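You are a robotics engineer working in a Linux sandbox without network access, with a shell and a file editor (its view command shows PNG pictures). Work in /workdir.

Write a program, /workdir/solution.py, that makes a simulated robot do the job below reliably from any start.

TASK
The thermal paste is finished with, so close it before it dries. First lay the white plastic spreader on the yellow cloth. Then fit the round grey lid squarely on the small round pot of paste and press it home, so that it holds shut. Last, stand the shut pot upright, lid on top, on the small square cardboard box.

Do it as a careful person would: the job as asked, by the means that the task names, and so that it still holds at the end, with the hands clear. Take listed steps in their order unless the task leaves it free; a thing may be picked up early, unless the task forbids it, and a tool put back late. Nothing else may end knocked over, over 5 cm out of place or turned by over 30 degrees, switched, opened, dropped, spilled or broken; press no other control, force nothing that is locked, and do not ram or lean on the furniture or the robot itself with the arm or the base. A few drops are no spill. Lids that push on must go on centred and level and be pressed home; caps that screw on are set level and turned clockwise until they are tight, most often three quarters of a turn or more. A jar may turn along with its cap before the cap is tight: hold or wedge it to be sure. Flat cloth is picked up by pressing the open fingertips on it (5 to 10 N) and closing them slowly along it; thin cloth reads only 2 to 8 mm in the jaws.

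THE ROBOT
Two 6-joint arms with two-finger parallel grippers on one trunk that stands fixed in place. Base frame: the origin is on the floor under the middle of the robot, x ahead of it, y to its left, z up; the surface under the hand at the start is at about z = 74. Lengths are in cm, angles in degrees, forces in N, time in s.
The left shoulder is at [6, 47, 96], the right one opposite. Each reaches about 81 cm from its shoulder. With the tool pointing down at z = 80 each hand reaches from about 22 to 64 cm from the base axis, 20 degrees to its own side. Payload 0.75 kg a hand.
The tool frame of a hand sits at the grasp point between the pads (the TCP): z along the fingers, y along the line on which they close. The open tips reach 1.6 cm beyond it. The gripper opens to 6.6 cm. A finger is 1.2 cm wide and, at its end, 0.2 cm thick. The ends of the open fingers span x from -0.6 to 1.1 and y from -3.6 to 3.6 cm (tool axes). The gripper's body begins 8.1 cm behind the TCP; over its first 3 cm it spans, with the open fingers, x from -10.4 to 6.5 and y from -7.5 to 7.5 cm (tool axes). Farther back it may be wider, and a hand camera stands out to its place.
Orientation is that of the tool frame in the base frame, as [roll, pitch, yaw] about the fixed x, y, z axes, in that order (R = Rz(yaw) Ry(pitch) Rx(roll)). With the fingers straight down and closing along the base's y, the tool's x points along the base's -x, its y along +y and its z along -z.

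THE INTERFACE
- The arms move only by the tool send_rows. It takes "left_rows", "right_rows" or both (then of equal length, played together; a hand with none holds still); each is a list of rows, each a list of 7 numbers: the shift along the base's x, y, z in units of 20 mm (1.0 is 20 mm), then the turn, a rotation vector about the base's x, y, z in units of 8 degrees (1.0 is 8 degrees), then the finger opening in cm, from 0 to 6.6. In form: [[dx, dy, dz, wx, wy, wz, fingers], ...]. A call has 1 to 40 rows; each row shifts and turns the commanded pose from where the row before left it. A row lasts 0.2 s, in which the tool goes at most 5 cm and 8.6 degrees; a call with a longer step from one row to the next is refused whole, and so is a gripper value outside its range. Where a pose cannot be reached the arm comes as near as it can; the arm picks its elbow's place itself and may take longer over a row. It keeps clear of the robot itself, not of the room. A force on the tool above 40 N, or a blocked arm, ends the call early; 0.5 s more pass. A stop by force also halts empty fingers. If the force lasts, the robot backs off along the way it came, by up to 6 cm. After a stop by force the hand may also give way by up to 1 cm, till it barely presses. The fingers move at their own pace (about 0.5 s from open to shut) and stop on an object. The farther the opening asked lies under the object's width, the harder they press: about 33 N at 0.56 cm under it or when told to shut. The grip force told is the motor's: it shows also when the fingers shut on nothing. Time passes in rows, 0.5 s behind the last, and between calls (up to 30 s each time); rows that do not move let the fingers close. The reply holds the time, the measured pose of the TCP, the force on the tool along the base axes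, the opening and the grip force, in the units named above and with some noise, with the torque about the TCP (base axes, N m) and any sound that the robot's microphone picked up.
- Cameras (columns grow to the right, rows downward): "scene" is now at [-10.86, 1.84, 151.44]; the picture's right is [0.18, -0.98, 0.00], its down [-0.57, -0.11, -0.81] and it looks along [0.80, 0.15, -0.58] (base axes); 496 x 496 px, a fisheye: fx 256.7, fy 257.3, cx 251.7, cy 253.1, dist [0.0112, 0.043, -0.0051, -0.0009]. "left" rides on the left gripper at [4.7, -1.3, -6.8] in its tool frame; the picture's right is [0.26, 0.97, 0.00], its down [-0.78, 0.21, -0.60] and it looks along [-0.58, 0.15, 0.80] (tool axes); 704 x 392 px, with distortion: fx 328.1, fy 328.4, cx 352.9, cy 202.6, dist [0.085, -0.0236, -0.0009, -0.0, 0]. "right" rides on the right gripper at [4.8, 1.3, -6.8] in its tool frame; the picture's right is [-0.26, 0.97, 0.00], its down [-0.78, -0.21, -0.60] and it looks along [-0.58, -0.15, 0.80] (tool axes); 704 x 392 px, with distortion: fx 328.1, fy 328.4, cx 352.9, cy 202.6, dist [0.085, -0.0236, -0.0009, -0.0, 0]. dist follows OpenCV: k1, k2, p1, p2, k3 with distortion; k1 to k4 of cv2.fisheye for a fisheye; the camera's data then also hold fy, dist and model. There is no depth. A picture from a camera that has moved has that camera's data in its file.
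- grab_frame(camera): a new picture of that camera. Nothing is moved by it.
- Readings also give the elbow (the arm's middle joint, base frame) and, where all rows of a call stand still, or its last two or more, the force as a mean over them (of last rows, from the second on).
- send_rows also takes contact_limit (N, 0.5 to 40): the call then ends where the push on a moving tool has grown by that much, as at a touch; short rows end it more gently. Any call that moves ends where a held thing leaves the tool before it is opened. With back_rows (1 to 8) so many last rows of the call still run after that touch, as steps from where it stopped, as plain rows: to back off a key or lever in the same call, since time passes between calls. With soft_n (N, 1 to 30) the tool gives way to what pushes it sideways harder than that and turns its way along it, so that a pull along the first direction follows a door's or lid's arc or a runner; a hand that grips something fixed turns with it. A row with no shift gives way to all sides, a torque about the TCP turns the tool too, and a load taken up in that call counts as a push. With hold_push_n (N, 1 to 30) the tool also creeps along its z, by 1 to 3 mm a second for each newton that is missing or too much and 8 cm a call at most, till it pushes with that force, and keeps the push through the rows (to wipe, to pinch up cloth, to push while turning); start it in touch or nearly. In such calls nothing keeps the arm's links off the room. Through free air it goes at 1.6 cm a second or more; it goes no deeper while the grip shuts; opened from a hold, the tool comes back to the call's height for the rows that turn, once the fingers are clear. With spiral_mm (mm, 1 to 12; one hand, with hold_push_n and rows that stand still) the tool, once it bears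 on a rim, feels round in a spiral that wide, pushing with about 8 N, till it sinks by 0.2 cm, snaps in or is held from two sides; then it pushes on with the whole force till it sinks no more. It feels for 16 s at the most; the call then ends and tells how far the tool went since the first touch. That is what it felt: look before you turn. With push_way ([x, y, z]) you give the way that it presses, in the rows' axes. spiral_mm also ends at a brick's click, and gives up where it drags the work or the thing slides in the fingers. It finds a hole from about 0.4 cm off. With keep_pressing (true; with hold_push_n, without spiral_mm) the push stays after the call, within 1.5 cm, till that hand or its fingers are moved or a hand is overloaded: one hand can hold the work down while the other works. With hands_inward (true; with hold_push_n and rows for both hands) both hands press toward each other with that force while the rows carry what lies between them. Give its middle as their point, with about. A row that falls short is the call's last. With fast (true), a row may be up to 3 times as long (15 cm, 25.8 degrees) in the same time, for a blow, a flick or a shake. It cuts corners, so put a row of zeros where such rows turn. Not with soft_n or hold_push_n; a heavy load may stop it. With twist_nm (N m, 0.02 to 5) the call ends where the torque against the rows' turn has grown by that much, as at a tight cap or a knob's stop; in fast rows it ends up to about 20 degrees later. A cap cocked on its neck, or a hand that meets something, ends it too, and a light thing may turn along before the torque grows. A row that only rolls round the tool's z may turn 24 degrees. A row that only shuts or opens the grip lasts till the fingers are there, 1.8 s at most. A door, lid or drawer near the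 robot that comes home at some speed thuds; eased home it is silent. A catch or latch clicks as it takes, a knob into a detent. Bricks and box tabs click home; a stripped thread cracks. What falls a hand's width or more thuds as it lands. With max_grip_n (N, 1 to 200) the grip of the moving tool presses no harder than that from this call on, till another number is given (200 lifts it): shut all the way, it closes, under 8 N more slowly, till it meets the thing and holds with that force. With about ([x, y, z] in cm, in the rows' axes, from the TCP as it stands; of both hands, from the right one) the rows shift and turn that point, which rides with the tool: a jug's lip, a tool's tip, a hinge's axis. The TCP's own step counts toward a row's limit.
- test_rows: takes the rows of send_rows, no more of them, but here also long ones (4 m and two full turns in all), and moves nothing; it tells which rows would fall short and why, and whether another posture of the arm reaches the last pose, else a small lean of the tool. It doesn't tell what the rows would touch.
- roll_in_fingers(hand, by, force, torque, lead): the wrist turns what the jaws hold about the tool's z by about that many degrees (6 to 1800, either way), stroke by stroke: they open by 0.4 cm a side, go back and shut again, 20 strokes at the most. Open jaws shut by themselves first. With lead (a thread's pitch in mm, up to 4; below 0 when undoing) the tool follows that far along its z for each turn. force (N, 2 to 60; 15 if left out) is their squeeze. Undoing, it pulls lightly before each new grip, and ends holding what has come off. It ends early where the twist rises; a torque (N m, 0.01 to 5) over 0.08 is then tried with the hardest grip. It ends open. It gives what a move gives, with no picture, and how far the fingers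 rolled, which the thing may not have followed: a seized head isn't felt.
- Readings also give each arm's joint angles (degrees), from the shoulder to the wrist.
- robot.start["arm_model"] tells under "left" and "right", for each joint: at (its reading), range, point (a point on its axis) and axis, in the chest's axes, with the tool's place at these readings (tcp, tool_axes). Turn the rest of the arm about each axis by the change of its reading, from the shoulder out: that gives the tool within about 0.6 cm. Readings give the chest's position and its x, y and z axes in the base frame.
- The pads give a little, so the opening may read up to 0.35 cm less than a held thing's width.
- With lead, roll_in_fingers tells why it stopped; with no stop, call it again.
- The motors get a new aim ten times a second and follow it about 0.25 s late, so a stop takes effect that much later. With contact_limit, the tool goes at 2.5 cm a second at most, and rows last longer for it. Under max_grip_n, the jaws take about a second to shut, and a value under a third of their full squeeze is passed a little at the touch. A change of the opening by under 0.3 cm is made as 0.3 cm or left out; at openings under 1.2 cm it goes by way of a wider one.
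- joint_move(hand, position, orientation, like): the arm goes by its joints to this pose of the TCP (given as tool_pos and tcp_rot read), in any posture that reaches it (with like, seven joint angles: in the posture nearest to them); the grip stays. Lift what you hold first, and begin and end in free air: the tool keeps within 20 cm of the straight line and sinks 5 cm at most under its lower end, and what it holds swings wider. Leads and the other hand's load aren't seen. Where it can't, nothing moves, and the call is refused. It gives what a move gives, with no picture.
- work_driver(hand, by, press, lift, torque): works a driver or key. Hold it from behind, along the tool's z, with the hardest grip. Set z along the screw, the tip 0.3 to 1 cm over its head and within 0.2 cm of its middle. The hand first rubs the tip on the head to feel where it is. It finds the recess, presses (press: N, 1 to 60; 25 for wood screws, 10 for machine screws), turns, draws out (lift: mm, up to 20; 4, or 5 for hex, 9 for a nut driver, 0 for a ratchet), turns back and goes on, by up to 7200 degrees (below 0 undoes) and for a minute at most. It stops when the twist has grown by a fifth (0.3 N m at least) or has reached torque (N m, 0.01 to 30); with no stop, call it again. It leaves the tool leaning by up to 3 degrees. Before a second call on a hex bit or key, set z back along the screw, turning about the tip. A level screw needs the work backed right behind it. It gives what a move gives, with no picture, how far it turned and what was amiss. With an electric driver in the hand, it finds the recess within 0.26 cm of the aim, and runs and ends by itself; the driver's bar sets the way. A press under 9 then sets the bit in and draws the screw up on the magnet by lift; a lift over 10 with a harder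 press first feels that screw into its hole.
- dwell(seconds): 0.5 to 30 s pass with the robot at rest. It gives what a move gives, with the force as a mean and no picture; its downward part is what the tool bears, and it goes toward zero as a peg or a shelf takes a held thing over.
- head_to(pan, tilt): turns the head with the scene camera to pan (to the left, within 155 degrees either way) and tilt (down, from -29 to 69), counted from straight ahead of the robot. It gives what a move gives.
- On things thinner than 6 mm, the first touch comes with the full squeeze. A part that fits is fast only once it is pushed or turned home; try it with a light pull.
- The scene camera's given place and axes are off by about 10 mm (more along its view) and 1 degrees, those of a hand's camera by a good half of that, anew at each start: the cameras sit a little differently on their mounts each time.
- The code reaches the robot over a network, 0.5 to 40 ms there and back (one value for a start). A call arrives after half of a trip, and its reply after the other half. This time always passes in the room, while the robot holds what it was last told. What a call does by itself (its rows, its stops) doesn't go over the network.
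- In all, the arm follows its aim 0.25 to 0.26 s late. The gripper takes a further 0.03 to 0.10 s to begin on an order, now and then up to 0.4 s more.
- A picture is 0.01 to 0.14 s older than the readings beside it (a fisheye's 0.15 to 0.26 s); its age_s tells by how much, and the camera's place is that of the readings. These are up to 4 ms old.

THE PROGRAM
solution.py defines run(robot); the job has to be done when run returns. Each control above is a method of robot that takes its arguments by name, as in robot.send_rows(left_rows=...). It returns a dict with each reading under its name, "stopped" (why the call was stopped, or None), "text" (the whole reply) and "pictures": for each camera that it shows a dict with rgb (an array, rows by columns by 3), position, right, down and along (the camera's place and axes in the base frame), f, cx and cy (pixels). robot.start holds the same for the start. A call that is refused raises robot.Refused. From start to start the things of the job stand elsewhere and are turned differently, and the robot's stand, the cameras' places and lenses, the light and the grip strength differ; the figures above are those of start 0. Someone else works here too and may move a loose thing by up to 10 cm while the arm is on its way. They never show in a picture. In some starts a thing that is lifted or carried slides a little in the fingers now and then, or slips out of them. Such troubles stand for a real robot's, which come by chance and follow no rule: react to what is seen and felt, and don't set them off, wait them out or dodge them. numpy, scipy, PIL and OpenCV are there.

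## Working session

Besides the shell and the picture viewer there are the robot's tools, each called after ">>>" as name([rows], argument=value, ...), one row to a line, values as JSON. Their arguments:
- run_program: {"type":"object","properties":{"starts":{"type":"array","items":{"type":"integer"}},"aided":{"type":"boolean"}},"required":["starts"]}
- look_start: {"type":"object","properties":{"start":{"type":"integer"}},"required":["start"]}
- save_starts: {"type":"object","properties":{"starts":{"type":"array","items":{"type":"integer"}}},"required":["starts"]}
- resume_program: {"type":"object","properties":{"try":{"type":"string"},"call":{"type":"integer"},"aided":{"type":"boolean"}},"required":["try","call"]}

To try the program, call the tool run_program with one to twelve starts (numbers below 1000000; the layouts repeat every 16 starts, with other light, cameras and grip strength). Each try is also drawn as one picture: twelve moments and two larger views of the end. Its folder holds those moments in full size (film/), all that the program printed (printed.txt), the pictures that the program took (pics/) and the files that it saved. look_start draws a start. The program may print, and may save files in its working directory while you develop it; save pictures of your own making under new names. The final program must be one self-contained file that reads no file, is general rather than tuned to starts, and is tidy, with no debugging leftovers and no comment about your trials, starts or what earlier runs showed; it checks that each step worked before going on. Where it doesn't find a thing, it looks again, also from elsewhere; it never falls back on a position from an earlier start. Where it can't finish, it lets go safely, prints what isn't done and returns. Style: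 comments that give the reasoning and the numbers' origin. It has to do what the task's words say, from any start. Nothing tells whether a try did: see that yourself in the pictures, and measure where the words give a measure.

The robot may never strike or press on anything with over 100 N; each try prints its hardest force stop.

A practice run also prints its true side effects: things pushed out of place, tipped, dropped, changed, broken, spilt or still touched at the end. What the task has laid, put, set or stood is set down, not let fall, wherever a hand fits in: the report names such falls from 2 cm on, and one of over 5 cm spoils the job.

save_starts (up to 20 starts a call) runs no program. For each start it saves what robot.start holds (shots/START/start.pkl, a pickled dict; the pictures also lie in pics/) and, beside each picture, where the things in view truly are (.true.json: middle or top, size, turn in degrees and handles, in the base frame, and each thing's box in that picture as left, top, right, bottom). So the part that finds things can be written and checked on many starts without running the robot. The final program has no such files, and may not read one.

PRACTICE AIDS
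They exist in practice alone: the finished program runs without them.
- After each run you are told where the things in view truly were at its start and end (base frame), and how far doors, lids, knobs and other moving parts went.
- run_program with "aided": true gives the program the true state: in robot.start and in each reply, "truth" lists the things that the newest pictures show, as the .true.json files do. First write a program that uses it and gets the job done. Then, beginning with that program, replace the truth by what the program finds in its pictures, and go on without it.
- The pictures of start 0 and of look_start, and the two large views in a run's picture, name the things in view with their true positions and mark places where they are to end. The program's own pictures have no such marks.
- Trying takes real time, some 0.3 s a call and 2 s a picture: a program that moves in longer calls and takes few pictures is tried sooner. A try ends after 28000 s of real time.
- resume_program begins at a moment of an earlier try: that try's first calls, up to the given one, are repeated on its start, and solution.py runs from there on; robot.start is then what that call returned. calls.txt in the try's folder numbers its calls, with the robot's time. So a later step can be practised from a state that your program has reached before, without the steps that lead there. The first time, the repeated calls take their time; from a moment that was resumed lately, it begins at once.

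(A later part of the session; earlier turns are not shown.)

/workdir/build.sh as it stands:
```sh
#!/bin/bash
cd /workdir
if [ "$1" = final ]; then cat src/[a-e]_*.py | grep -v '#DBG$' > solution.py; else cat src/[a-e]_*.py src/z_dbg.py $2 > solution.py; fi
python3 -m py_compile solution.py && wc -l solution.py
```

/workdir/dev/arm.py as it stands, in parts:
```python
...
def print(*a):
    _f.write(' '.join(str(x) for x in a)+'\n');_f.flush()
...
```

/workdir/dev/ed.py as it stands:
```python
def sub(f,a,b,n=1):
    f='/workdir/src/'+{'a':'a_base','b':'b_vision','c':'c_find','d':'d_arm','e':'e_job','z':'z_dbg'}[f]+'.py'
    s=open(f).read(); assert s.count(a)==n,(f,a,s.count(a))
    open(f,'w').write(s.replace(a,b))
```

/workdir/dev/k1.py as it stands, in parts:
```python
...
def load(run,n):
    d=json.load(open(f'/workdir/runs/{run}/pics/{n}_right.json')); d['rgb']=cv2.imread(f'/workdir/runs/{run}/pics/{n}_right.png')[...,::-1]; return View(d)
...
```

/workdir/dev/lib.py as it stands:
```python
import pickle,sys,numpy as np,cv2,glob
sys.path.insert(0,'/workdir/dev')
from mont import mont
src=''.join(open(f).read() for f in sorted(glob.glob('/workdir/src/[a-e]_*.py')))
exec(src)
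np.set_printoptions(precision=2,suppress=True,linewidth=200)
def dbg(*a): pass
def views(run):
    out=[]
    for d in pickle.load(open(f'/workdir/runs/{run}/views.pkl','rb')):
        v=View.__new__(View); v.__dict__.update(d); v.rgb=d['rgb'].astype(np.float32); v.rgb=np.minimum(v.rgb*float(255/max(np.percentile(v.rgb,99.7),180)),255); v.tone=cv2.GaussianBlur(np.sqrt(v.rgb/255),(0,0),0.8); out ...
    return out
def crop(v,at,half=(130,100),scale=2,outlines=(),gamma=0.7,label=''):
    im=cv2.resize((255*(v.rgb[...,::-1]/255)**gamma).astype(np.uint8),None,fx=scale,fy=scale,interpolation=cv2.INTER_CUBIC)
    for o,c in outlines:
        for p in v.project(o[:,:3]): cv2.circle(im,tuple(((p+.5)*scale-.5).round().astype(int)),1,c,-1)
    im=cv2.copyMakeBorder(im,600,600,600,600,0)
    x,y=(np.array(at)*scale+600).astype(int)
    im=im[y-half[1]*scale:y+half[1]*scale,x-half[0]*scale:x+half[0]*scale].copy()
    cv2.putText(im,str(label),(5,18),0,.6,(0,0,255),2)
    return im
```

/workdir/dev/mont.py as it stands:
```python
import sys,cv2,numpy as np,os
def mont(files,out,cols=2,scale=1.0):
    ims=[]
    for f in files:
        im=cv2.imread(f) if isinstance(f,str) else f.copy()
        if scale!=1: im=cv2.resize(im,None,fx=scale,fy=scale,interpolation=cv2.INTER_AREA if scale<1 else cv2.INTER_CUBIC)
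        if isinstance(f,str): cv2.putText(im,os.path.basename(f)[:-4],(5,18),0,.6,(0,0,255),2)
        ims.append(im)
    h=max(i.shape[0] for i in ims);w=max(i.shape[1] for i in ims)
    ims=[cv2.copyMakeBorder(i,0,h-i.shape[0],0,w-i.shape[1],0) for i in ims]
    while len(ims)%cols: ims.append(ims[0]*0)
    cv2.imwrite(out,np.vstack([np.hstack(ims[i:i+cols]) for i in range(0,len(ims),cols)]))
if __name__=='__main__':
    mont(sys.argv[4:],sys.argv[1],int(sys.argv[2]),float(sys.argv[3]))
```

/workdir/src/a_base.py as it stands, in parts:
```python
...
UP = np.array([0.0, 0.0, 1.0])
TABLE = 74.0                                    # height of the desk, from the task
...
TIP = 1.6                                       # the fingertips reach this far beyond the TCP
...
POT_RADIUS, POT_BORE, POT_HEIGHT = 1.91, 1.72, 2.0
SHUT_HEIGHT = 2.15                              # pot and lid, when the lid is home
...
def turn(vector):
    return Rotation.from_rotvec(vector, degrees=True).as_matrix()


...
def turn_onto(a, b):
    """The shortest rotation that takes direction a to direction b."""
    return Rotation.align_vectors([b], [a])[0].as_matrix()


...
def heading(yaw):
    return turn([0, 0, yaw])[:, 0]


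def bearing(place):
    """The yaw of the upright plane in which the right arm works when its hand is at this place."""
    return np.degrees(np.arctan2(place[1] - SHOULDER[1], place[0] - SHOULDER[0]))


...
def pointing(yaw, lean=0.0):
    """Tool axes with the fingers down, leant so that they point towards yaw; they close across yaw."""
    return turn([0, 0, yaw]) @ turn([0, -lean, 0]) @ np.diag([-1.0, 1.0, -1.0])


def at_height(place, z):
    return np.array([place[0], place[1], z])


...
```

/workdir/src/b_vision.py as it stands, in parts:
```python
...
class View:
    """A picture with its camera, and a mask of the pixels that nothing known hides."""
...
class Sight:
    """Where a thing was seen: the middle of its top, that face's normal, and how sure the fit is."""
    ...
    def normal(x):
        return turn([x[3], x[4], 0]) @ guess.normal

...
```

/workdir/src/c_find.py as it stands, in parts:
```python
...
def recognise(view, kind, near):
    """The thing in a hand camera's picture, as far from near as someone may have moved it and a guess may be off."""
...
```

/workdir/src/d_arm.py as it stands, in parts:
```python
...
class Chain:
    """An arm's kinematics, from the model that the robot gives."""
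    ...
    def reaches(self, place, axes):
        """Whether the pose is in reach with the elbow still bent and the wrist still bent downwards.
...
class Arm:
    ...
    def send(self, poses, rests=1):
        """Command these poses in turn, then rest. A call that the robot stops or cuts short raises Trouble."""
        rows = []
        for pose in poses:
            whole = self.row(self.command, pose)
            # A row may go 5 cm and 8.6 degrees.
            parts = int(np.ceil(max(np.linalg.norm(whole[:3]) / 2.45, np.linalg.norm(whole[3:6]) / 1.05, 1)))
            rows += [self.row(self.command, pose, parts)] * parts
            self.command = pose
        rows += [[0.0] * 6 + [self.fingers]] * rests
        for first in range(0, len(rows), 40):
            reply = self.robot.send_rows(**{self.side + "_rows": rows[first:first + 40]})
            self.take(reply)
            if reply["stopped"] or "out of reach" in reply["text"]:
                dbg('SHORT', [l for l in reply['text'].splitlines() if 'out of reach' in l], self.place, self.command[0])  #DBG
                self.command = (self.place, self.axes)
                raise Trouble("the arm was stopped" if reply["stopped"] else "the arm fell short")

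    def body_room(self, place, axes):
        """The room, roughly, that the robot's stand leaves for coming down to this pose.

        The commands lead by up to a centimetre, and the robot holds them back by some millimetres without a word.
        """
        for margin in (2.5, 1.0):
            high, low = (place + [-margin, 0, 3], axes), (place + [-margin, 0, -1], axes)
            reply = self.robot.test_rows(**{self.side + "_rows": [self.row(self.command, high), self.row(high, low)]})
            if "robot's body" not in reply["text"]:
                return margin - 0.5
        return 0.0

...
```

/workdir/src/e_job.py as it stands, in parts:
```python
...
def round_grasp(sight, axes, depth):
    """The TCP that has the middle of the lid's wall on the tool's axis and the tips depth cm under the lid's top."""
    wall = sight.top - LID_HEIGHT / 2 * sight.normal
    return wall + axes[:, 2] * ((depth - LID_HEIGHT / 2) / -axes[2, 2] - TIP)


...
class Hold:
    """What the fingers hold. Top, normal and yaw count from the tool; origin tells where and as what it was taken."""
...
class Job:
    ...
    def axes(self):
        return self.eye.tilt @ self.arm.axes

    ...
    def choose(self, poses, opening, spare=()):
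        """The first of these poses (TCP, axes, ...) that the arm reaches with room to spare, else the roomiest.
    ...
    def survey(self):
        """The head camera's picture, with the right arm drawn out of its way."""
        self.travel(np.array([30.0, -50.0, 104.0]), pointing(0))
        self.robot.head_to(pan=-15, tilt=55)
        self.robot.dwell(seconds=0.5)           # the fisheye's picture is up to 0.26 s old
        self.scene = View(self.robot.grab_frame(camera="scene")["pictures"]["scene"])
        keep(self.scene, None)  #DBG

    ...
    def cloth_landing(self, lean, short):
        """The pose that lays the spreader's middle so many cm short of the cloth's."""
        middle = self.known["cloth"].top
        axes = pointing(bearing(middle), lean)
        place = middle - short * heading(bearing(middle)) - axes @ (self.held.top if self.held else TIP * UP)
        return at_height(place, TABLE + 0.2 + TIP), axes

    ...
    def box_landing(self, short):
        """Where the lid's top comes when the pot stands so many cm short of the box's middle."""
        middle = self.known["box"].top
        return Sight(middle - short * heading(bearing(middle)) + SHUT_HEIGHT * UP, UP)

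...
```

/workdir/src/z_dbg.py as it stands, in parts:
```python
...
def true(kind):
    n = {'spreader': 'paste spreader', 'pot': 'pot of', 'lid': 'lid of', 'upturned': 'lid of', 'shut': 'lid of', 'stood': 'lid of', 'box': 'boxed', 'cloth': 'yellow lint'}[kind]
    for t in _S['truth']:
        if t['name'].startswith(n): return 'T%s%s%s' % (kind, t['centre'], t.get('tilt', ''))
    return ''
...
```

View /workdir/runs/042_start207/film.png

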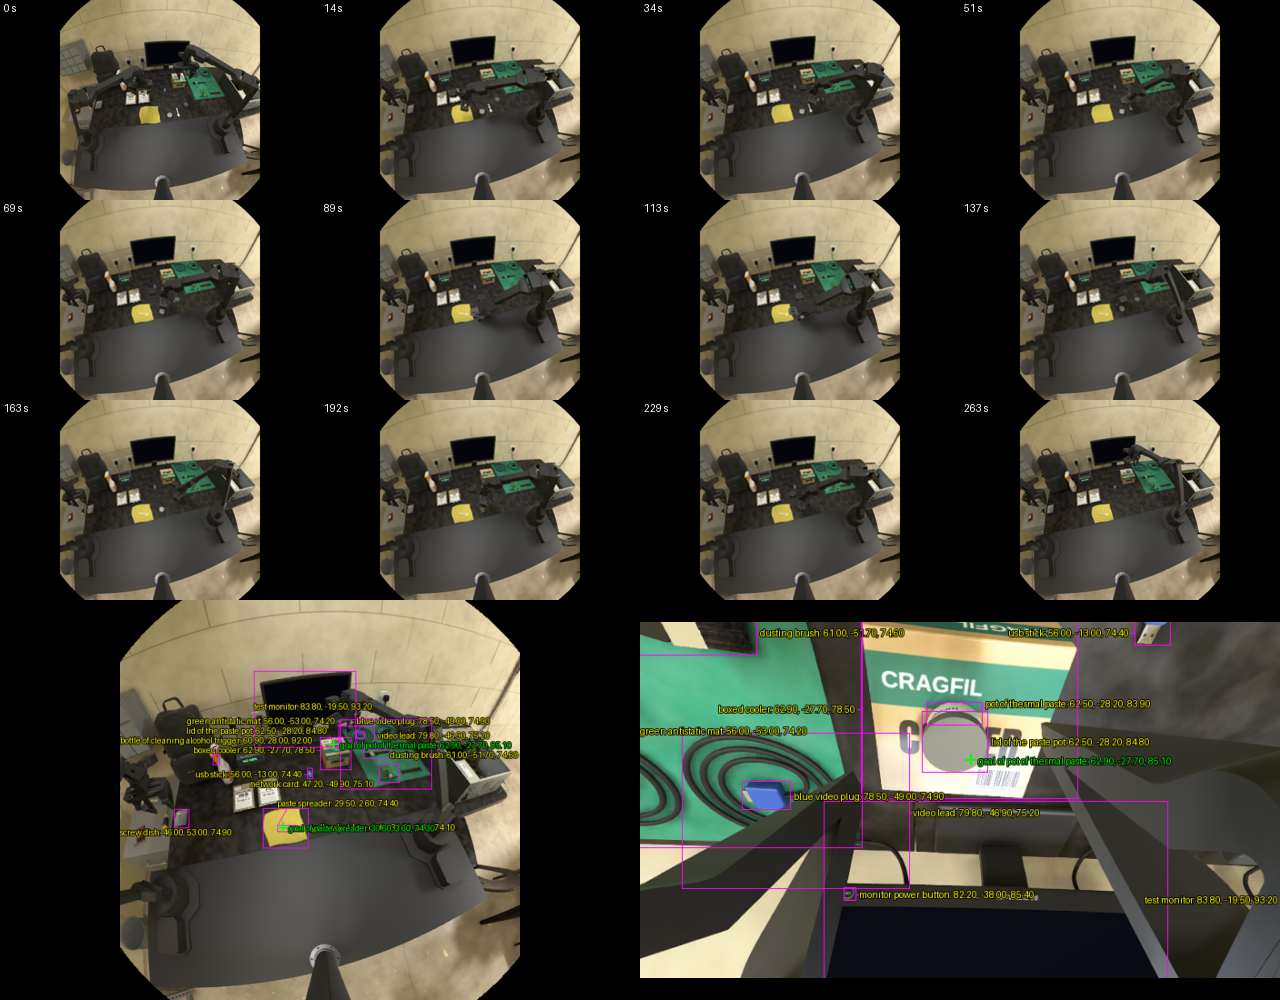

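```bash
cd /workdir && awk '{print $1,$2,$4}' runs/042_start207/calls.txt | sed -n 40,200p | sed 's/send_rows/s/;s/test_rows/T/;s/grab_frame/G/' | tr '\n' ';' | cut -c1-2500; ls runs/042_start207/pics | head -80 | tr '\n' ' '; python3 -c "
import pickle,numpy as np
st=pickle.load(open('/workdir/shots/10/start.pkl','rb')); print(st['arm_model']['right']['range'])"
```

```text
40 56.0 s;41 56.0 G;42 57.4 s;43 58.3 s;44 59.2 s;45 60.2 s;46 61.3 s;47 63.3 s;48 64.8 s;49 66.2 s;50 66.2 G;51 68.8 s;52 68.8 G;53 70.5 s;54 70.6 G;55 72.4 s;56 73.7 s;57 75.5 s;58 80.0 s;59 80.1 G;60 80.3 T;61 80.3 T;62 80.4 T;63 80.4 T;64 80.4 T;65 80.5 T;66 80.5 T;67 80.6 T;68 80.6 T;69 80.6 T;70 80.7 T;71 80.7 T;72 80.8 T;73 80.8 T;74 80.8 T;75 80.9 T;76 80.9 T;77 80.9 T;78 81.0 T;79 81.0 T;80 81.0 T;81 81.1 T;82 81.1 T;83 85.1 s;84 88.7 s;85 90.0 s;86 91.6 s;87 93.3 s;88 97.3 s;89 101.1 s;90 101.2 G;91 101.4 T;92 101.4 T;93 101.5 T;94 101.5 T;95 101.5 T;96 101.6 T;97 101.6 T;98 101.6 T;99 101.7 T;100 101.7 T;101 101.8 T;102 101.8 T;103 101.8 T;104 101.9 T;105 101.9 T;106 102.0 T;107 102.0 T;108 102.0 T;109 102.1 T;110 102.1 T;111 102.1 T;112 102.2 T;113 102.2 T;114 102.2 T;115 106.4 s;116 110.0 s;117 111.4 s;118 112.9 s;119 114.7 s;120 118.4 s;121 122.2 s;122 122.2 G;123 122.5 T;124 122.5 T;125 122.5 T;126 122.6 T;127 122.6 T;128 122.6 T;129 122.7 T;130 122.7 T;131 122.8 T;132 122.8 T;133 122.8 T;134 122.8 T;135 122.9 T;136 122.9 T;137 123.0 T;138 123.0 T;139 123.0 T;140 123.1 T;141 123.1 T;142 123.2 T;143 123.2 T;144 123.2 T;145 123.3 T;146 123.3 T;147 123.4 T;148 123.4 T;149 123.4 T;150 125.2 s;151 125.2 G;152 126.5 s;153 126.5 G;154 128.2 s;155 129.4 s;156 130.3 s;157 132.3 s;158 133.6 s;159 134.4 s;160 135.5 s;161 136.7 s;162 137.6 s;163 138.6 s;164 139.5 s;165 140.5 s;166 141.4 s;167 142.4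 s;168 143.3 s;169 144.2 s;170 145.2 s;171 146.1 s;172 148.1 s;173 149.6 s;174 154.4 s;175 154.5 G;176 156.2 s;177 156.2 G;178 158.6 s;179 158.6 G;180 159.0 T;181 160.2 s;182 161.4 s;183 161.4 G;184 162.8 s;185 162.9 G;186 164.2 s;187 165.2 s;188 166.1 s;189 167.1 s;190 168.0 s;191 168.9 s;192 169.9 s;193 170.8 s;194 172.8 s;195 174.2 s;196 174.2 G;197 175.2 s;198 178.2 s;199 178.2 G;200 180.1 s;
000_left.json 000_left.png 000_right.json 000_right.png 000_scene.json 000_scene.png 006_scene.json 006_scene.png 008_right.json 008_right.png 014_right.json 014_right.png 017_right.json 017_right.png 022_right.json 022_right.png 024_right.json 024_right.png 028_right.json 028_right.png 030_right.json 030_right.png 049_right.json 049_right.png 060_right.json 060_right.png 063_right.json 063_right.png 065_right.json 065_right.png 071_right.json 071_right.png 105_right.json 105_right.png 140_right.json 140_right.png 169_right.json 169_right.png 171_right.json 171_right.png 197_right.json 197_right.png 199_right.json 199_right.png 201_right.json 201_right.png 205_right.json 205_right.png 208_right.json 208_right.png 220_right.json 220_right.png 223_right.json 223_right.png 225_right.json 225_right.png 230_right.json 230_right.png 233_right.json 233_right.png 235_right.json 235_right.png 239_right.json 239_right.png 243_right.json 243_right.png 262_right.json 262_right.png 266_right.json 266_right.png 268_right.json 268_right.png 275_right.json 275_right.png 280_right.json 280_right.png 282_right.json 282_right.png 302_right.json 302_right.png [[-175.0, 175.0], [-104.0, 70.0], [0.0, 0.0], [2.0, 178.0], [-175.0, 175.0], [-105.0, 126.0], [-175.0, 175.0]]
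```

```bash
cd /workdir && cat > dev/r2.py <<'EOF'
import sys,json; sys.path.insert(0,'/workdir/dev')
from lib import *
from PIL import Image
def load(run,n,cam='right'):
    d=json.load(open(f'/workdir/runs/{run}/pics/{n:03d}_{cam}.json')); d['rgb']=np.array(Image.open(f'/workdir/runs/{run}/pics/{n:03d}_{cam}.png'))[...,:3]
    return View(d)
if __name__=='__main__':
  for n in (63,65,71,105,140,169,171):
    v=load('042_start207',n)
    s=recognise(v,'pot',np.array([25,-12,76.]))
    print(n,v.place,v.axes[:,2],s and s.top)
EOF
python3 dev/r2.py
```

```text
63 [ 22.5  -18.71  94.08] [ 0.45  0.41 -0.79] [ 27.52 -13.36  75.26]
65 [ 23.13 -17.81  87.87] [ 0.43  0.46 -0.77] [ 22.3  -11.47  75.51]
71 [ 30.16 -13.21  93.16] [-0.61  0.15 -0.78] [ 21.01 -10.91  75.56]
105 [ 30.33 -12.96  93.99] [-0.61  0.16 -0.78] [ 20.97 -10.88  75.6 ]
140 [ 30.26 -13.37  93.25] [-0.61  0.17 -0.77] [ 21.02 -10.89  75.58]
169 [ 29.3  -12.01  84.21] [-0.9   0.05 -0.44] [ 20.88 -10.81  76.03]
171 [ 29.12 -11.82  82.5 ] [-0.89  0.05 -0.45] [ 20.99 -10.83  76.02]
```

```bash
cd /workdir && cat > solution.py <<'EOF'
def run(robot):
    print(robot.start["text"][:1200])
EOF
```

```text
(no output)
```

>>> resume_program(try="042_start207", call=84)

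```text
start 207: the program ran to its end; ended at 89 s after 0 calls; force stops 0; side effects: none; picture: runs/044_start207/film.png
truly, at the start (base frame, cm): paste spreader middle [29.7, -20.0, 74.2], turned -179.0 degrees; yellow lint-free cloth middle [30.5, 3.7, 74.1], its own corners [[22.3, -4.6, 74.1], [37.7, -4.5, 74.1], [38.2, 11.0, 74.1], [22.8, 10.9, 74.1]], 100% lying open; pot of thermal paste middle [27.2, -12.6, 74.9], turned -148.0 degrees; boxed cooler middle [62.9, -27.7, 78.5], turned 90.0 degrees; yellow-tagged hard disk middle [48.8, 7.5, 75.3], turned 90.0 degrees; white-tagged hard disk middle [48.8, 19.5, 75.3], turned 90.0 degrees; lid of the paste pot middle [36.0, -29.0, 74.3], turned 0.0 degrees; usb stick middle [56.0, -13.0, 74.4], turned 0.0 degrees; bottle of cleaning alcohol middle [64.0, 28.0, 85.2], turned 0.0 degrees; dock erase button middle [73.8, 12.0, 80.1], slid to -0.0 (shut 0.0, open 0.2); dock test button middle [73.8, 18.0, 80.1], slid to -0.0 (shut 0.0, open 0.2); network card middle [47.2, -49.9, 75.1], turned 0.0 degrees
truly, at the end (base frame, cm): paste spreader middle [29.5, 2.6, 74.4], turned -113.0 degrees; yellow lint-free cloth middle [30.5, 3.6, 74.1], its own corners [[22.4, -4.6, 74.1], [37.8, -4.5, 74.1], [38.2, 11.0, 74.1], [22.8, 10.8, 74.1]], 100% lying open; boxed cooler middle [62.9, -27.7, 78.5], turned 90.0 degrees; lid of the paste pot middle [36.0, -29.0, 74.3], turned 0.0 degrees; yellow-tagged hard disk middle [48.8, 7.5, 75.3], turned 90.0 degrees; usb stick middle [56.0, -13.0, 74.4], turned 0.0 degrees; bottle of cleaning alcohol trigger middle [60.9, 28.0, 92.0], turned to -0.0 degrees (shut 0.0, open 20.0); case screw middle [46.0, 52.1, 74.8], turned 17.0 degrees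; screw dish middle [46.0, 53.0, 74.9], turned 0.0 degrees; case screw middle [48.0, 51.9, 74.8], turned 34.0 degrees; case screw middle [48.0, 54.2, 74.8], turned 85.0 degrees; white-tagged hard disk middle [48.8, 19.5, 75.3], turned 90.0 degrees; bottle of cleaning alcohol middle [64.0, 28.0, 85.2], turned 0.0 degrees
truly, parts that move: dock erase button slides from 0 (shut) to 2 (open) mm: -0 at the start, -0 to -0 on the way, -0 at the end; dock test button slides from 0 (shut) to 2 (open) mm: -0 at the start, -0 to -0 on the way, -0 at the end; monitor power button slides from 0 (shut) to 2 (open) mm: -0 at the start, -0 to -0 on the way, -0 at the end; bottle of cleaning alcohol trigger turns from 0 (shut) to 20 (open) degrees: -0 at the start, -0 to -0 on the way, -0 at the end
clock: 88.7
left_tool_pos: [27.59, 38.08, 106.02]
left_tcp_rot: [-179.0, 0.4, -180.0]
left_wrist_force: [0.9, -0.6, 0.0]
left_moment: [0.03, 0.01, 0.04]
left_grip_width: 6.59
left_gripper_force: 0.0
left_joint angles: [21.8, -24.2, 0.0, 113.9, 0.8, 89.7, 21.8]
left_elbow: [-0.41, 49.62, 125.81]
right_tool_pos: [21.54, -11.62, 80.7]
right_tcp_rot: [-178.2, 12.2, 162.8]
right_wrist_force: [-2.0, -12.1, 2.4]
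right_moment: [0.45, 0.05, 0.01]
right_grip_width: 6.59
right_gripper_force: 0.1
right_joint angles: [72.6, 23.7, 0.0, 110.4, -16.2, 48.9, 101.0]
right_elbow: [11.2, -30.28, 121.12]
right hand out of reach, approached as far as the arm can: row 15 (row 15: the arm would meet the robot's body; short by 0.7 cm and 6.0 degrees)
right joints allow a turn about the tool's z of: [0.0, -30.0]
chest position: [0.0, 0.01, 96.0]
chest axes: [[1.0, 0.0, 0.0], [0.0, 1.0, 0.0], [0.0, 0.0, 1.0]]
head pan, tilt: [-15.0, 55.0]
```

```bash
cd /workdir && python3 - <<'EOF'
import sys; sys.path.insert(0,'dev')
from ed import sub
sub('e','''        landings = {lean: self.cloth_landing(lean, 1) for lean in (10, 15, 0, 20, 30)}
        leans = [lean for lean, (place, axes) in landings.items() if self.reaches(place + 3 * UP, axes)]
''','''        leans = [lean for lean in (10, 15, 0, 20, 30) if self.reaches(*self.cloth_landing(lean, 0))] or [30]
''')
sub('e','''        place, axes = self.choose([self.cloth_landing(self.held.lean, short) for short in (0, 1, -1, 2, -2, 3)], 1.0)
''','''        # It lies wholly on the cloth up to 3.6 cm from its middle. More lean gives more reach, but tips the spreader.
        ways = [(self.held.lean + extra_lean, short) for extra_lean in (0, 5, 10) for short in (0, 1, -1, 2, -2, 3)]
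        place, axes = self.choose([self.cloth_landing(*way) for way in ways], 1.0)
''')
EOF
./build.sh; cat > dev/r3.py <<'EOF'
import sys; sys.path.insert(0,'/workdir/dev')
from lib import *
st=pickle.load(open('/workdir/shots/10/start.pkl','rb'))
ch=Chain(st,'right')
def land(mid,lean,short,off=0):
    axes=pointing(bearing(mid),lean)
    return at_height(mid-(short-off)*heading(bearing(mid))-axes@(TIP*UP),TABLE+.2+TIP),axes
for x in (25,30.5,35.5,40.5,42,46,50):
  for y in (-8,-1.3,3.7,8.7,10.5,16):
    mid=np.array([x,y,74.])
    leans=[l for l in (10,15,0,20,30) if ch.reaches(*land(mid,l,0))] or [30]
    res=[]
    for l in leans:
      for off in (-3.3,1,3.3):
        ok=[(e,s) for e in (0,5,10) for s in (0,1,-1,2,-2,3) if all(ch.reaches(land(mid,l+e,s,off)[0]+u*UP,land(mid,l+e,s,off)[1]) for u in (0,3))]
        if not ok: res.append((l,off,None))
        elif ok[0][0]: res.append((l,off,ok[0]))
    print(x,y,leans,res)
EOF
python3 dev/r3.py
```

```text
1559 solution.py
25 -8 [10, 15, 0, 20] []
25 -1.3 [10, 15, 0, 20] []
25 3.7 [10, 15, 0, 20, 30] []
25 8.7 [10, 15, 20, 30] []
25 10.5 [10, 15, 20, 30] [(10, 3.3, (5, 2))]
25 16 [30] []
30.5 -8 [10, 15, 0, 20] []
30.5 -1.3 [10, 15, 0, 20, 30] [(30, -3.3, None)]
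30.5 3.7 [10, 15, 0, 20, 30] []
30.5 8.7 [15, 20, 30] []
30.5 10.5 [15, 20, 30] [(15, 3.3, (5, 2))]
30.5 16 [30] [(30, 3.3, (5, 3))]
35.5 -8 [10, 15, 0, 20] []
35.5 -1.3 [10, 15, 0, 20, 30] []
35.5 3.7 [10, 15, 20, 30] []
35.5 8.7 [20, 30] []
35.5 10.5 [30] []
35.5 16 [30] [(30, 1, (5, 3)), (30, 3.3, None)]
40.5 -8 [10, 15, 0, 20, 30] [(30, -3.3, None)]
40.5 -1.3 [10, 15, 20, 30] []
40.5 3.7 [15, 20, 30] []
40.5 8.7 [30] []
40.5 10.5 [30] [(30, 3.3, (5, 3))]
40.5 16 [30] [(30, 1, None), (30, 3.3, None)]
42 -8 [10, 15, 0, 20, 30] []
42 -1.3 [10, 15, 20, 30] []
42 3.7 [15, 20, 30] []
42 8.7 [30] []
42 10.5 [30] [(30, 3.3, (10, 3))]
42 16 [30] [(30, 1, None), (30, 3.3, None)]
46 -8 [10, 15, 0, 20, 30] []
46 -1.3 [10, 15, 20, 30] [(10, 3.3, (5, 2))]
46 3.7 [30] []
46 8.7 [30] [(30, 3.3, (10, 3))]
46 10.5 [30] [(30, 1, (10, 3)), (30, 3.3, None)]
46 16 [30] [(30, -3.3, (10, 3)), (30, 1, None), (30, 3.3, None)]
50 -8 [10, 15, 20, 30] []
50 -1.3 [20, 30] []
50 3.7 [30] [(30, 3.3, (5, 3))]
50 8.7 [30] [(30, 1, None), (30, 3.3, None)]
50 10.5 [30] [(30, 1, None), (30, 3.3, None)]
50 16 [30] [(30, -3.3, None), (30, 1, None), (30, 3.3, None)]
```

```bash
cd /workdir && python3 - <<'EOF'
import sys; sys.path.insert(0,'dev')
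from ed import sub
sub('e','''if self.reaches(*self.cloth_landing(lean, 0))] or [30]''','''if self.reaches(*self.cloth_landing(lean, 1))] or [30]''')
EOF
./build.sh; sed -i 's/land(mid,l,0)/land(mid,l,1)/; s/for x in .*:/for x in (30.5,35.5,36.5,40.5,41.5):/; s/for y in .*:/for y in (-1.3,3.7,5,8.7,10.2):/' dev/r3.py; python3 dev/r3.py; python3 - <<'EOF'
import json,glob
s=set()
for k in range(16):
    for f in glob.glob(f'/workdir/shots/{k}/pics/*scene.true.json'):
        d=json.load(open(f)); d=d if isinstance(d,list) else d.get('things',d)
        for t in d:
            if 'cloth' in t['name']: s.add((k,tuple(t['centre'][:2])))
print(sorted(s))
EOF
```

```text
1559 solution.py
30.5 -1.3 [10, 15, 0, 20] []
30.5 3.7 [10, 15, 0, 20, 30] []
30.5 5 [10, 15, 0, 20, 30] [(0, 3.3, (5, 2))]
30.5 8.7 [10, 15, 20, 30] [(10, 3.3, (5, 2))]
30.5 10.2 [15, 20, 30] []
35.5 -1.3 [10, 15, 0, 20, 30] []
35.5 3.7 [10, 15, 20, 30] []
35.5 5 [10, 15, 20, 30] []
35.5 8.7 [15, 20, 30] [(15, 3.3, (5, 3))]
35.5 10.2 [20, 30] [(20, 3.3, (5, 3))]
36.5 -1.3 [10, 15, 0, 20, 30] []
36.5 3.7 [10, 15, 20, 30] []
36.5 5 [10, 15, 20, 30] []
36.5 8.7 [15, 20, 30] [(15, 3.3, (5, 3))]
36.5 10.2 [20, 30] [(20, 3.3, (5, 3))]
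40.5 -1.3 [10, 15, 0, 20, 30] [(0, 3.3, (5, 2))]
40.5 3.7 [10, 15, 20, 30] [(10, 3.3, (5, 3))]
40.5 5 [15, 20, 30] [(15, 3.3, (5, 2))]
40.5 8.7 [30] []
40.5 10.2 [30] [(30, 3.3, (5, 3))]
41.5 -1.3 [10, 15, 0, 20, 30] [(0, 3.3, (5, 3))]
41.5 3.7 [15, 20, 30] []
41.5 5 [15, 20, 30] [(15, 3.3, (5, 3))]
41.5 8.7 [30] []
41.5 10.2 [30] [(30, 3.3, (5, 3))]
[(0, (30.5, -1.3)), (1, (35.5, 8.7)), (2, (35.5, -1.3)), (3, (40.5, -1.3)), (4, (30.5, 3.7)), (5, (35.5, 3.7)), (6, (35.5, 3.7)), (7, (30.5, 3.7)), (8, (35.5, 3.7)), (9, (40.5, 3.7)), (10, (40.5, 3.7)), (11, (35.5, 8.7)), (12, (35.5, 3.7)), (13, (40.5, 3.7)), (14, (30.5, 3.7)), (15, (30.5, 3.7))]
```

```bash
cd /workdir && ./build.sh && sed -i 's/for lean in (10, 15, 0, 20, 30) if self.reaches/for lean in (30,) if self.reaches/' solution.py && cat >> solution.py <<'EOF'

_ns = Job.next_step
def _next(self):
    return None if self.laid and not self.held else _ns(self)
Job.next_step = _next
EOF
grep -c "for lean in (30,)" solution.py; cat dev/sum.sh
```

```text
1559 solution.py
1
#!/bin/bash
# usage: sum.sh prefix : one-line digest of each run's log
for d in /workdir/runs/$1_*; do echo "## $(basename $d)"; grep -h "TROUBLE\|SLID\|MOVED\|STOP\|SHORT\|Traceback\|Error\|  no \|final\|HEARD heard: [^s]" $d/dbg.txt | cut -c1-${W:-150} | head -${N:-14}; done
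```

>>> run_program(starts=[202,217,219,221,225,233], aided=true)

```text
start 202: the program ran to its end; ended at 76 s after 55 calls; force stops 0; side effects: none; picture: runs/045_start202/film.png
truly, at the start (base frame, cm): paste spreader middle [36.2, -8.5, 74.2], turned 145.0 degrees; yellow lint-free cloth middle [40.5, 3.7, 74.1], its own corners [[32.3, -4.6, 74.1], [47.7, -4.5, 74.1], [48.2, 11.0, 74.1], [32.8, 10.9, 74.1]], 100% lying open; pot of thermal paste middle [34.9, -21.2, 74.9], turned 144.0 degrees; boxed cooler middle [72.2, -32.3, 78.5], turned 90.0 degrees; lid of the paste pot middle [46.0, -29.0, 74.3], turned 0.0 degrees; usb stick middle [66.0, -13.0, 74.4], turned 0.0 degrees; yellow-tagged hard disk middle [58.8, 7.5, 75.3], turned 90.0 degrees; network card middle [57.2, -49.9, 75.1], turned 0.0 degrees
truly, at the end (base frame, cm): paste spreader middle [40.5, 5.3, 74.4], turned -123.0 degrees; yellow lint-free cloth middle [40.6, 4.0, 74.1], its own corners [[32.5, -4.3, 74.1], [47.9, -4.1, 74.1], [48.2, 11.4, 74.1], [32.8, 11.1, 74.1]], 100% lying open; pot of thermal paste middle [34.9, -21.2, 74.9], turned 144.0 degrees; boxed cooler middle [72.2, -32.3, 78.5], turned 90.0 degrees; yellow-tagged hard disk middle [58.8, 7.5, 75.3], turned 90.0 degrees; white-tagged hard disk middle [58.8, 19.5, 75.3], turned 90.0 degrees; usb stick middle [66.0, -13.0, 74.4], turned 0.0 degrees; lid of the paste pot middle [46.0, -29.0, 74.3], turned 0.0 degrees; bottle of cleaning alcohol trigger middle [70.9, 28.0, 92.0], turned to -0.0 degrees (shut 0.0, open 20.0); screw dish middle [56.0, 53.0, 74.9], turned 0.0 degrees
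truly, parts that move: power supply rocker switch turns from -11 (shut) to 11 (open) degrees: -11 at the start, -11 to -11 on the way, -11 at the end; bottle of cleaning alcohol trigger turns from 0 (shut) to 20 (open) degrees: -0 at the start, -0 to -0 on the way, -0 at the end; monitor power button slides from 0 (shut) to 2 (open) mm: -0 at the start, -0 to -0 on the way, -0 at the end; dock erase button slides from 0 (shut) to 2 (open) mm: -0 at the start, -0 to -0 on the way, -0 at the end; dock test button slides from 0 (shut) to 2 (open) mm: -0 at the start, -0 to -0 on the way, -0 at the end
Trying again, since the spreader is not where it was.
Not done: shutting the pot; standing the pot on the box.

start 217: the program ran to its end; ended at 66 s after 51 calls; force stops 0; side effects: none; picture: runs/045_start217/film.png
truly, at the start (base frame, cm): paste spreader middle [45.8, -14.2, 74.2], turned 54.0 degrees; yellow lint-free cloth middle [40.5, 3.7, 74.1], its own corners [[32.3, -4.6, 74.1], [47.7, -4.5, 74.1], [48.2, 11.0, 74.1], [32.8, 10.9, 74.1]], 100% lying open; pot of thermal paste middle [37.6, -26.3, 74.9], turned 172.0 degrees; boxed cooler middle [70.9, -30.5, 78.5], turned 93.0 degrees; lid of the paste pot middle [46.0, -29.0, 74.3], turned 0.0 degrees; yellow-tagged hard disk middle [58.8, 7.5, 75.3], turned 90.0 degrees; network card middle [57.2, -49.9, 75.1], turned 0.0 degrees; white-tagged hard disk middle [58.8, 19.5, 75.3], turned 90.0 degrees; usb stick middle [66.0, -13.0, 74.4], turned 0.0 degrees; bottle of cleaning alcohol trigger middle [70.9, 28.0, 92.0], turned to -0.0 degrees (shut 0.0, open 20.0); dusting brush middle [71.0, -51.7, 74.6], turned 90.0 degrees
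truly, at the end (base frame, cm): paste spreader middle [40.5, 4.0, 74.4], turned 55.0 degrees; yellow lint-free cloth middle [40.4, 3.6, 74.1], its own corners [[32.2, -4.6, 74.1], [47.5, -4.5, 74.1], [48.1, 10.9, 74.1], [32.7, 10.8, 74.1]], 100% lying open; pot of thermal paste middle [37.6, -26.3, 74.9], turned 172.0 degrees; boxed cooler middle [70.9, -30.5, 78.5], turned 93.0 degrees; yellow-tagged hard disk middle [58.8, 7.5, 75.3], turned 90.0 degrees; white-tagged hard disk middle [58.8, 19.5, 75.3], turned 90.0 degrees; lid of the paste pot middle [46.0, -29.0, 74.3], turned 0.0 degrees; bottle of cleaning alcohol trigger middle [70.9, 28.0, 92.0], turned to -0.0 degrees (shut 0.0, open 20.0); bottle of cleaning alcohol middle [74.0, 28.0, 85.2], turned 0.0 degrees; dock erase button middle [83.8, 12.0, 80.1], slid to -0.0 (shut 0.0, open 0.2); screw dish middle [56.0, 53.0, 74.9], turned 0.0 degrees
truly, parts that move: bottle of cleaning alcohol trigger turns from 0 (shut) to 20 (open) degrees: -0 at the start, -0 to -0 on the way, -0 at the end; power supply rocker switch turns from -11 (shut) to 11 (open) degrees: -11 at the start, -11 to -11 on the way, -11 at the end; monitor power button slides from 0 (shut) to 2 (open) mm: -0 at the start, -0 to -0 on the way, -0 at the end; dock erase button slides from 0 (shut) to 2 (open) mm: -0 at the start, -0 to -0 on the way, -0 at the end
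Not done: shutting the pot; standing the pot on the box.

start 219: the program ran to its end; ended at 65 s after 50 calls; force stops 0; side effects: none; picture: runs/045_start219/film.png
truly, at the start (base frame, cm): paste spreader middle [33.6, -6.6, 74.2], turned 8.0 degrees; yellow lint-free cloth middle [35.5, 8.7, 74.1], its own corners [[27.3, 0.4, 74.1], [42.7, 0.5, 74.1], [43.2, 16.0, 74.1], [27.8, 15.9, 74.1]], 100% lying open; pot of thermal paste middle [32.3, -17.7, 74.9], turned 174.0 degrees; boxed cooler middle [60.9, -20.3, 78.5], turned 18.0 degrees; lid of the paste pot middle [41.0, -24.0, 74.3], turned 0.0 degrees; network card middle [52.2, -44.9, 75.1], turned 0.0 degrees; yellow-tagged hard disk middle [53.8, 12.5, 75.3], turned 90.0 degrees; white-tagged hard disk middle [53.8, 24.5, 75.3], turned 90.0 degrees; usb stick middle [61.0, -8.0, 74.4], turned 0.0 degrees; dusting brush middle [66.0, -46.7, 74.6], turned 90.0 degrees; bottle of cleaning alcohol trigger middle [65.9, 33.0, 92.0], turned to -0.0 degrees (shut 0.0, open 20.0); eight gigabyte memory module middle [50.0, -60.0, 74.4], turned 0.0 degrees; green antistatic mat top [61.0, -48.0, 74.2], turned 0.0 degrees
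truly, at the end (base frame, cm): paste spreader middle [36.0, 9.8, 74.4], turned 65.0 degrees; yellow lint-free cloth middle [35.4, 8.8, 74.1], its own corners [[27.3, 0.5, 74.1], [42.7, 0.8, 74.1], [43.0, 16.2, 74.1], [27.7, 15.9, 74.1]], 100% lying open; pot of thermal paste middle [32.3, -17.7, 74.9], turned 174.0 degrees; boxed cooler middle [60.9, -20.3, 78.5], turned 18.0 degrees; yellow-tagged hard disk middle [53.8, 12.5, 75.3], turned 90.0 degrees; white-tagged hard disk middle [53.8, 24.5, 75.3], turned 90.0 degrees; usb stick middle [61.0, -8.0, 74.4], turned 0.0 degrees; lid of the paste pot middle [41.0, -24.0, 74.3], turned 0.0 degrees; bottle of cleaning alcohol trigger middle [65.9, 33.0, 92.0], turned to -0.0 degrees (shut 0.0, open 20.0); bottle of cleaning alcohol middle [69.0, 33.0, 85.2], turned 0.0 degrees; case screw middle [49.0, 56.9, 74.8], turned 0.0 degrees; case screw middle [49.0, 59.2, 74.8], turned 51.0 degrees; case screw middle [51.0, 57.1, 74.8], turned 17.0 degrees; screw dish middle [51.0, 58.0, 74.9], turned 0.0 degrees; dock erase button middle [78.8, 17.0, 80.1], slid to -0.0 (shut 0.0, open 0.2); case screw middle [51.0, 59.0, 74.8], turned 68.0 degrees
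truly, parts that move: bottle of cleaning alcohol trigger turns from 0 (shut) to 20 (open) degrees: -0 at the start, -0 to -0 on the way, -0 at the end; dock erase button slides from 0 (shut) to 2 (open) mm: -0 at the start, -0 to -0 on the way, -0 at the end
Not done: shutting the pot; standing the pot on the box.

start 221: the program ran to its end; ended at 70 s after 51 calls; force stops 0; side effects: none; picture: runs/045_start221/film.png
truly, at the start (base frame, cm): paste spreader middle [38.2, -21.4, 74.2], turned 164.0 degrees; yellow lint-free cloth middle [40.5, 3.7, 74.1], its own corners [[32.3, -4.6, 74.1], [47.7, -4.5, 74.1], [48.2, 11.0, 74.1], [32.8, 10.9, 74.1]], 100% lying open; pot of thermal paste middle [47.9, -16.5, 74.9], turned 176.0 degrees; boxed cooler middle [65.5, -29.3, 78.5], turned -117.0 degrees; yellow-tagged hard disk middle [58.8, 7.5, 75.3], turned 90.0 degrees; lid of the paste pot middle [46.0, -29.0, 74.3], turned 0.0 degrees; white-tagged hard disk middle [58.8, 19.5, 75.3], turned 90.0 degrees; usb stick middle [66.0, -13.0, 74.4], turned 0.0 degrees; bottle of cleaning alcohol trigger middle [70.9, 28.0, 92.0], turned to -0.0 degrees (shut 0.0, open 20.0)
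truly, at the end (base frame, cm): paste spreader middle [38.7, 5.1, 74.4], turned -120.0 degrees; yellow lint-free cloth middle [40.4, 3.6, 74.1], its own corners [[32.3, -4.7, 74.1], [47.7, -4.5, 74.1], [48.1, 11.0, 74.1], [32.7, 10.8, 74.1]], 100% lying open; pot of thermal paste middle [47.9, -16.5, 74.9], turned 176.0 degrees; boxed cooler middle [65.5, -29.3, 78.5], turned -117.0 degrees; yellow-tagged hard disk middle [58.8, 7.5, 75.3], turned 90.0 degrees; white-tagged hard disk middle [58.8, 19.5, 75.3], turned 90.0 degrees; usb stick middle [66.0, -13.0, 74.4], turned 0.0 degrees; lid of the paste pot middle [46.0, -29.0, 74.3], turned 0.0 degrees; bottle of cleaning alcohol trigger middle [70.9, 28.0, 92.0], turned to -0.0 degrees (shut 0.0, open 20.0); bottle of cleaning alcohol middle [74.0, 28.0, 85.2], turned 0.0 degrees; case screw middle [54.0, 51.9, 74.8], turned 0.0 degrees; case screw middle [54.0, 54.2, 74.8], turned 51.0 degrees; case screw middle [56.0, 52.1, 74.8], turned 17.0 degrees; screw dish middle [56.0, 53.0, 74.9], turned 0.0 degrees; case screw middle [56.0, 54.0, 74.8], turned 68.0 degrees
truly, parts that move: bottle of cleaning alcohol trigger turns from 0 (shut) to 20 (open) degrees: -0 at the start, -0 to -0 on the way, -0 at the end; monitor power button slides from 0 (shut) to 2 (open) mm: -0 at the start, -0 to -0 on the way, -0 at the end; dock erase button slides from 0 (shut) to 2 (open) mm: -0 at the start, -0 to -0 on the way, -0 at the end
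Not done: shutting the pot; standing the pot on the box.

start 225: the program ran to its end; ended at 76 s after 57 calls; force stops 0; side effects: none; picture: runs/045_start225/film.png
truly, at the start (base frame, cm): paste spreader middle [35.1, -2.5, 74.2], turned 14.0 degrees; yellow lint-free cloth middle [35.5, 8.7, 74.1], its own corners [[27.3, 0.4, 74.1], [42.7, 0.5, 74.1], [43.2, 16.0, 74.1], [27.8, 15.9, 74.1]], 100% lying open; pot of thermal paste middle [38.5, -13.6, 74.9], turned -173.0 degrees; boxed cooler middle [64.1, -23.0, 78.5], turned 166.0 degrees; lid of the paste pot middle [41.0, -24.0, 74.3], turned 0.0 degrees; usb stick middle [61.0, -8.0, 74.4], turned 0.0 degrees; network card middle [52.2, -44.9, 75.1], turned 0.0 degrees; yellow-tagged hard disk middle [53.8, 12.5, 75.3], turned 90.0 degrees; white-tagged hard disk middle [53.8, 24.5, 75.3], turned 90.0 degrees
truly, at the end (base frame, cm): paste spreader middle [35.0, 9.8, 74.4], turned 66.0 degrees; yellow lint-free cloth middle [35.4, 8.9, 74.1], its own corners [[27.3, 0.6, 74.1], [42.7, 0.9, 74.1], [43.0, 16.3, 74.1], [27.7, 16.1, 74.1]], 100% lying open; pot of thermal paste middle [38.5, -13.6, 74.9], turned -173.0 degrees; boxed cooler middle [64.1, -23.0, 78.5], turned 166.0 degrees; yellow-tagged hard disk middle [53.8, 12.5, 75.3], turned 90.0 degrees; white-tagged hard disk middle [53.8, 24.5, 75.3], turned 90.0 degrees; lid of the paste pot middle [41.0, -24.0, 74.3], turned 0.0 degrees; bottle of cleaning alcohol trigger middle [65.9, 33.0, 92.0], turned to -0.0 degrees (shut 0.0, open 20.0); screw dish middle [51.0, 58.0, 74.9], turned 0.0 degrees
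truly, parts that move: bottle of cleaning alcohol trigger turns from 0 (shut) to 20 (open) degrees: -0 at the start, -0 to -0 on the way, -0 at the end; monitor power button slides from 0 (shut) to 2 (open) mm: -0 at the start, -0 to -0 on the way, -0 at the end; dock erase button slides from 0 (shut) to 2 (open) mm: -0 at the start, -0 to -0 on the way, -0 at the end
Trying again, since the spreader is not where it was.
Not done: shutting the pot; standing the pot on the box.

start 233: the program ran to its end; ended at 69 s after 53 calls; force stops 0; side effects: none; picture: runs/045_start233/film.png
truly, at the start (base frame, cm): paste spreader middle [45.8, -14.2, 74.2], turned 54.0 degrees; yellow lint-free cloth middle [40.5, 3.7, 74.1], its own corners [[32.3, -4.6, 74.1], [47.7, -4.5, 74.1], [48.2, 11.0, 74.1], [32.8, 10.9, 74.1]], 100% lying open; pot of thermal paste middle [37.6, -26.3, 74.9], turned 172.0 degrees; boxed cooler middle [70.9, -30.5, 78.5], turned 93.0 degrees; lid of the paste pot middle [46.0, -29.0, 74.3], turned 0.0 degrees; yellow-tagged hard disk middle [58.8, 7.5, 75.3], turned 90.0 degrees; white-tagged hard disk middle [58.8, 19.5, 75.3], turned 90.0 degrees; network card middle [57.2, -49.9, 75.1], turned 0.0 degrees; bottle of cleaning alcohol trigger middle [70.9, 28.0, 92.0], turned to -0.0 degrees (shut 0.0, open 20.0)
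truly, at the end (base frame, cm): paste spreader middle [40.5, 4.1, 74.4], turned 55.0 degrees; yellow lint-free cloth middle [40.4, 3.6, 74.1], its own corners [[32.3, -4.7, 74.1], [47.7, -4.5, 74.1], [48.1, 10.9, 74.1], [32.7, 10.7, 74.1]], 100% lying open; pot of thermal paste middle [37.6, -26.3, 74.9], turned 172.0 degrees; boxed cooler middle [70.9, -30.5, 78.5], turned 93.0 degrees; yellow-tagged hard disk middle [58.8, 7.5, 75.3], turned 90.0 degrees; white-tagged hard disk middle [58.8, 19.5, 75.3], turned 90.0 degrees; lid of the paste pot middle [46.0, -29.0, 74.3], turned 0.0 degrees; bottle of cleaning alcohol trigger middle [70.9, 28.0, 92.0], turned to -0.0 degrees (shut 0.0, open 20.0); bottle of cleaning alcohol middle [74.0, 28.0, 85.2], turned 0.0 degrees; dock erase button middle [83.8, 12.0, 80.1], slid to -0.0 (shut 0.0, open 0.2); screw dish middle [56.0, 53.0, 74.9], turned 0.0 degrees
truly, parts that move: bottle of cleaning alcohol trigger turns from 0 (shut) to 20 (open) degrees: -0 at the start, -0 to -0 on the way, -0 at the end; monitor power button slides from 0 (shut) to 2 (open) mm: -0 at the start, -0 to -0 on the way, -0 at the end; dock erase button slides from 0 (shut) to 2 (open) mm: -0 at the start, -0 to -0 on the way, -0 at the end
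Not done: shutting the pot; standing the pot on the box.
```

```bash
cd /workdir && ./build.sh && cat > dev/r4.py <<'EOF'
import sys; sys.path.insert(0,'/workdir/dev')
from lib import *
def see(*a): pass
st=pickle.load(open('/workdir/shots/10/start.pkl','rb'))
class R:
    start=st
    def test_rows(self,**k): return {'text':''}
rng=np.random.default_rng(0)
job=Job(R())
# box reach map: the extra lean needed at the landing, worst of some random errors
for y in (-48,-40,-32,-24,-16,-10):
  row=[]
  for x in (44,50,60,70,73,76,79,82):
    worst=(0,0,0)
    for k in range(3):
        job.eye.tilt=turn(np.r_[rng.normal(0,2.5,2),0]); job.held=None
        job.known={'box':Sight(np.array([x,y,83.]),UP,0.)}
        depth=SHUT_HEIGHT-.4
        def reaches_box(lean):
            axes = pointing(bearing(job.known["box"].top), lean)
            return job.reaches(round_grasp(job.box_landing(1.5), axes, depth) + 2.5 * UP, axes)
        least = next((lean for lean in range(0, 45, 5) if reaches_box(lean)), 45)
        lean=sorted(range(0, 45, 5), key=lambda lean: abs(lean - max(least, 10) - 1))[0]
        s=Sight(np.array([35,-20,76.15]),UP); axes=pointing(bearing(s.top),lean); place=round_grasp(s,axes,depth)
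        job.held=Hold('shut',axes.T@(s.top-place)+[rng.normal(0,.3),0,0],axes.T@UP,0,4.1,lean,None)
        job.known['box'].top=job.known['box'].top+np.r_[rng.normal(0,.6,2),0]
        def landing(short, extra_lean):
            lid = job.box_landing(short)
            axes = pointing(bearing(lid.top), job.held.lean)
            axes = turn_onto(axes @ job.held.normal, UP) @ axes
            axes = turn(-extra_lean * np.cross(UP, heading(bearing(lid.top)))) @ axes
            return lid.top + POT_RADIUS * np.sin(np.radians(extra_lean)) * UP - axes @ job.held.top, axes,(extra_lean,short,lean)
        ways = [(short, extra_lean) for extra_lean in (0, 5, 10, 20, 30) for short in (0, 1, 2, 2.5)]
        try: r=job.choose([landing(*w) for w in ways],4.2,spare=['box'])[2]
        except Trouble: r=(99,0,lean)
        worst=max(worst,r)
    row.append('%2d/%.1f/%2d'%worst)
  print(y,row)
EOF
python3 dev/r4.py
```

```text
1559 solution.pyTraceback (most recent call last):
  File "/workdir/dev/r4.py", line 9, in <module>
    job=Job(R())
  File "<string>", line 917, in __init__
  File "<string>", line 705, in __init__
  File "<string>", line 717, in take
NameError: name 'see' is not defined. Did you mean: 'set'?
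```

```bash
cd /workdir && echo 'def see(*a): pass
def true(*a): return ""' >> dev/lib.py && python3 dev/r4.py
```

```text
-48 [' 0/0.0/10', ' 0/0.0/10', ' 0/0.0/10', ' 0/2.0/15', ' 0/1.0/25', ' 0/1.0/35', ' 0/1.0/40', '99/0.0/40']
-40 [' 0/0.0/10', ' 0/0.0/10', ' 0/0.0/10', ' 0/1.0/15', ' 0/2.0/25', ' 0/1.0/35', '10/2.0/40', '99/0.0/40']
-32 [' 0/0.0/10', ' 0/0.0/10', ' 0/0.0/10', ' 0/2.0/20', ' 0/2.0/25', ' 0/2.0/35', '10/2.5/40', '99/0.0/40']
-24 [' 0/0.0/10', ' 0/0.0/10', ' 0/0.0/10', ' 0/2.0/25', ' 0/2.0/40', '10/2.0/40', '99/0.0/40', '99/0.0/40']
-16 [' 0/0.0/10', ' 0/0.0/10', ' 0/1.0/10', ' 0/2.5/35', ' 5/2.5/40', '99/0.0/40', '99/0.0/40', '99/0.0/40']
-10 [' 0/0.0/10', ' 0/0.0/10', ' 0/2.0/15', '10/2.0/40', '20/2.5/40', '99/0.0/40', '99/0.0/40', '99/0.0/40']
```

```bash
cd /workdir && grep -h "MOVED boxed" runs/*/dbg.txt | cut -c1-120; grep -l "MOVED boxed" runs/*/dbg.txt; echo; grep -c "MOVED" runs/0[2-4]*/dbg.txt | awk -F: '{n++; if($2>0)m++} END{print n,m}'; grep -h "MOVED" runs/0[2-4]*/dbg.txt | awk '{print $3,$4}' | sort | uniq -c
```

```text
  147 MOVED boxed cooler [60.1, -29.3, 78.5] [61.2, -28.5, 78.5] 0 tcp [ 55.7  -30.83  86.93]
  152 MOVED boxed cooler [56.4, -28.3, 78.5] [58.1, -26.8, 78.5] 0 tcp [ 67.41 -42.76  76.9 ]
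   30 MOVED boxed cooler [57.6, -31.4, 78.5] [63.9, -31.5, 78.5] 0 tcp [ 43.51 -26.57  86.72]
runs/016_start12/dbg.txt
runs/026_start78/dbg.txt
runs/037_start3/dbg.txt

117 33
      2 boxed cooler
      1 dusting brush
     31 lid of
      5 paste spreader
     13 pot of
      4 thumbscrew [59.5,
      4 thumbscrew [62.5,
```

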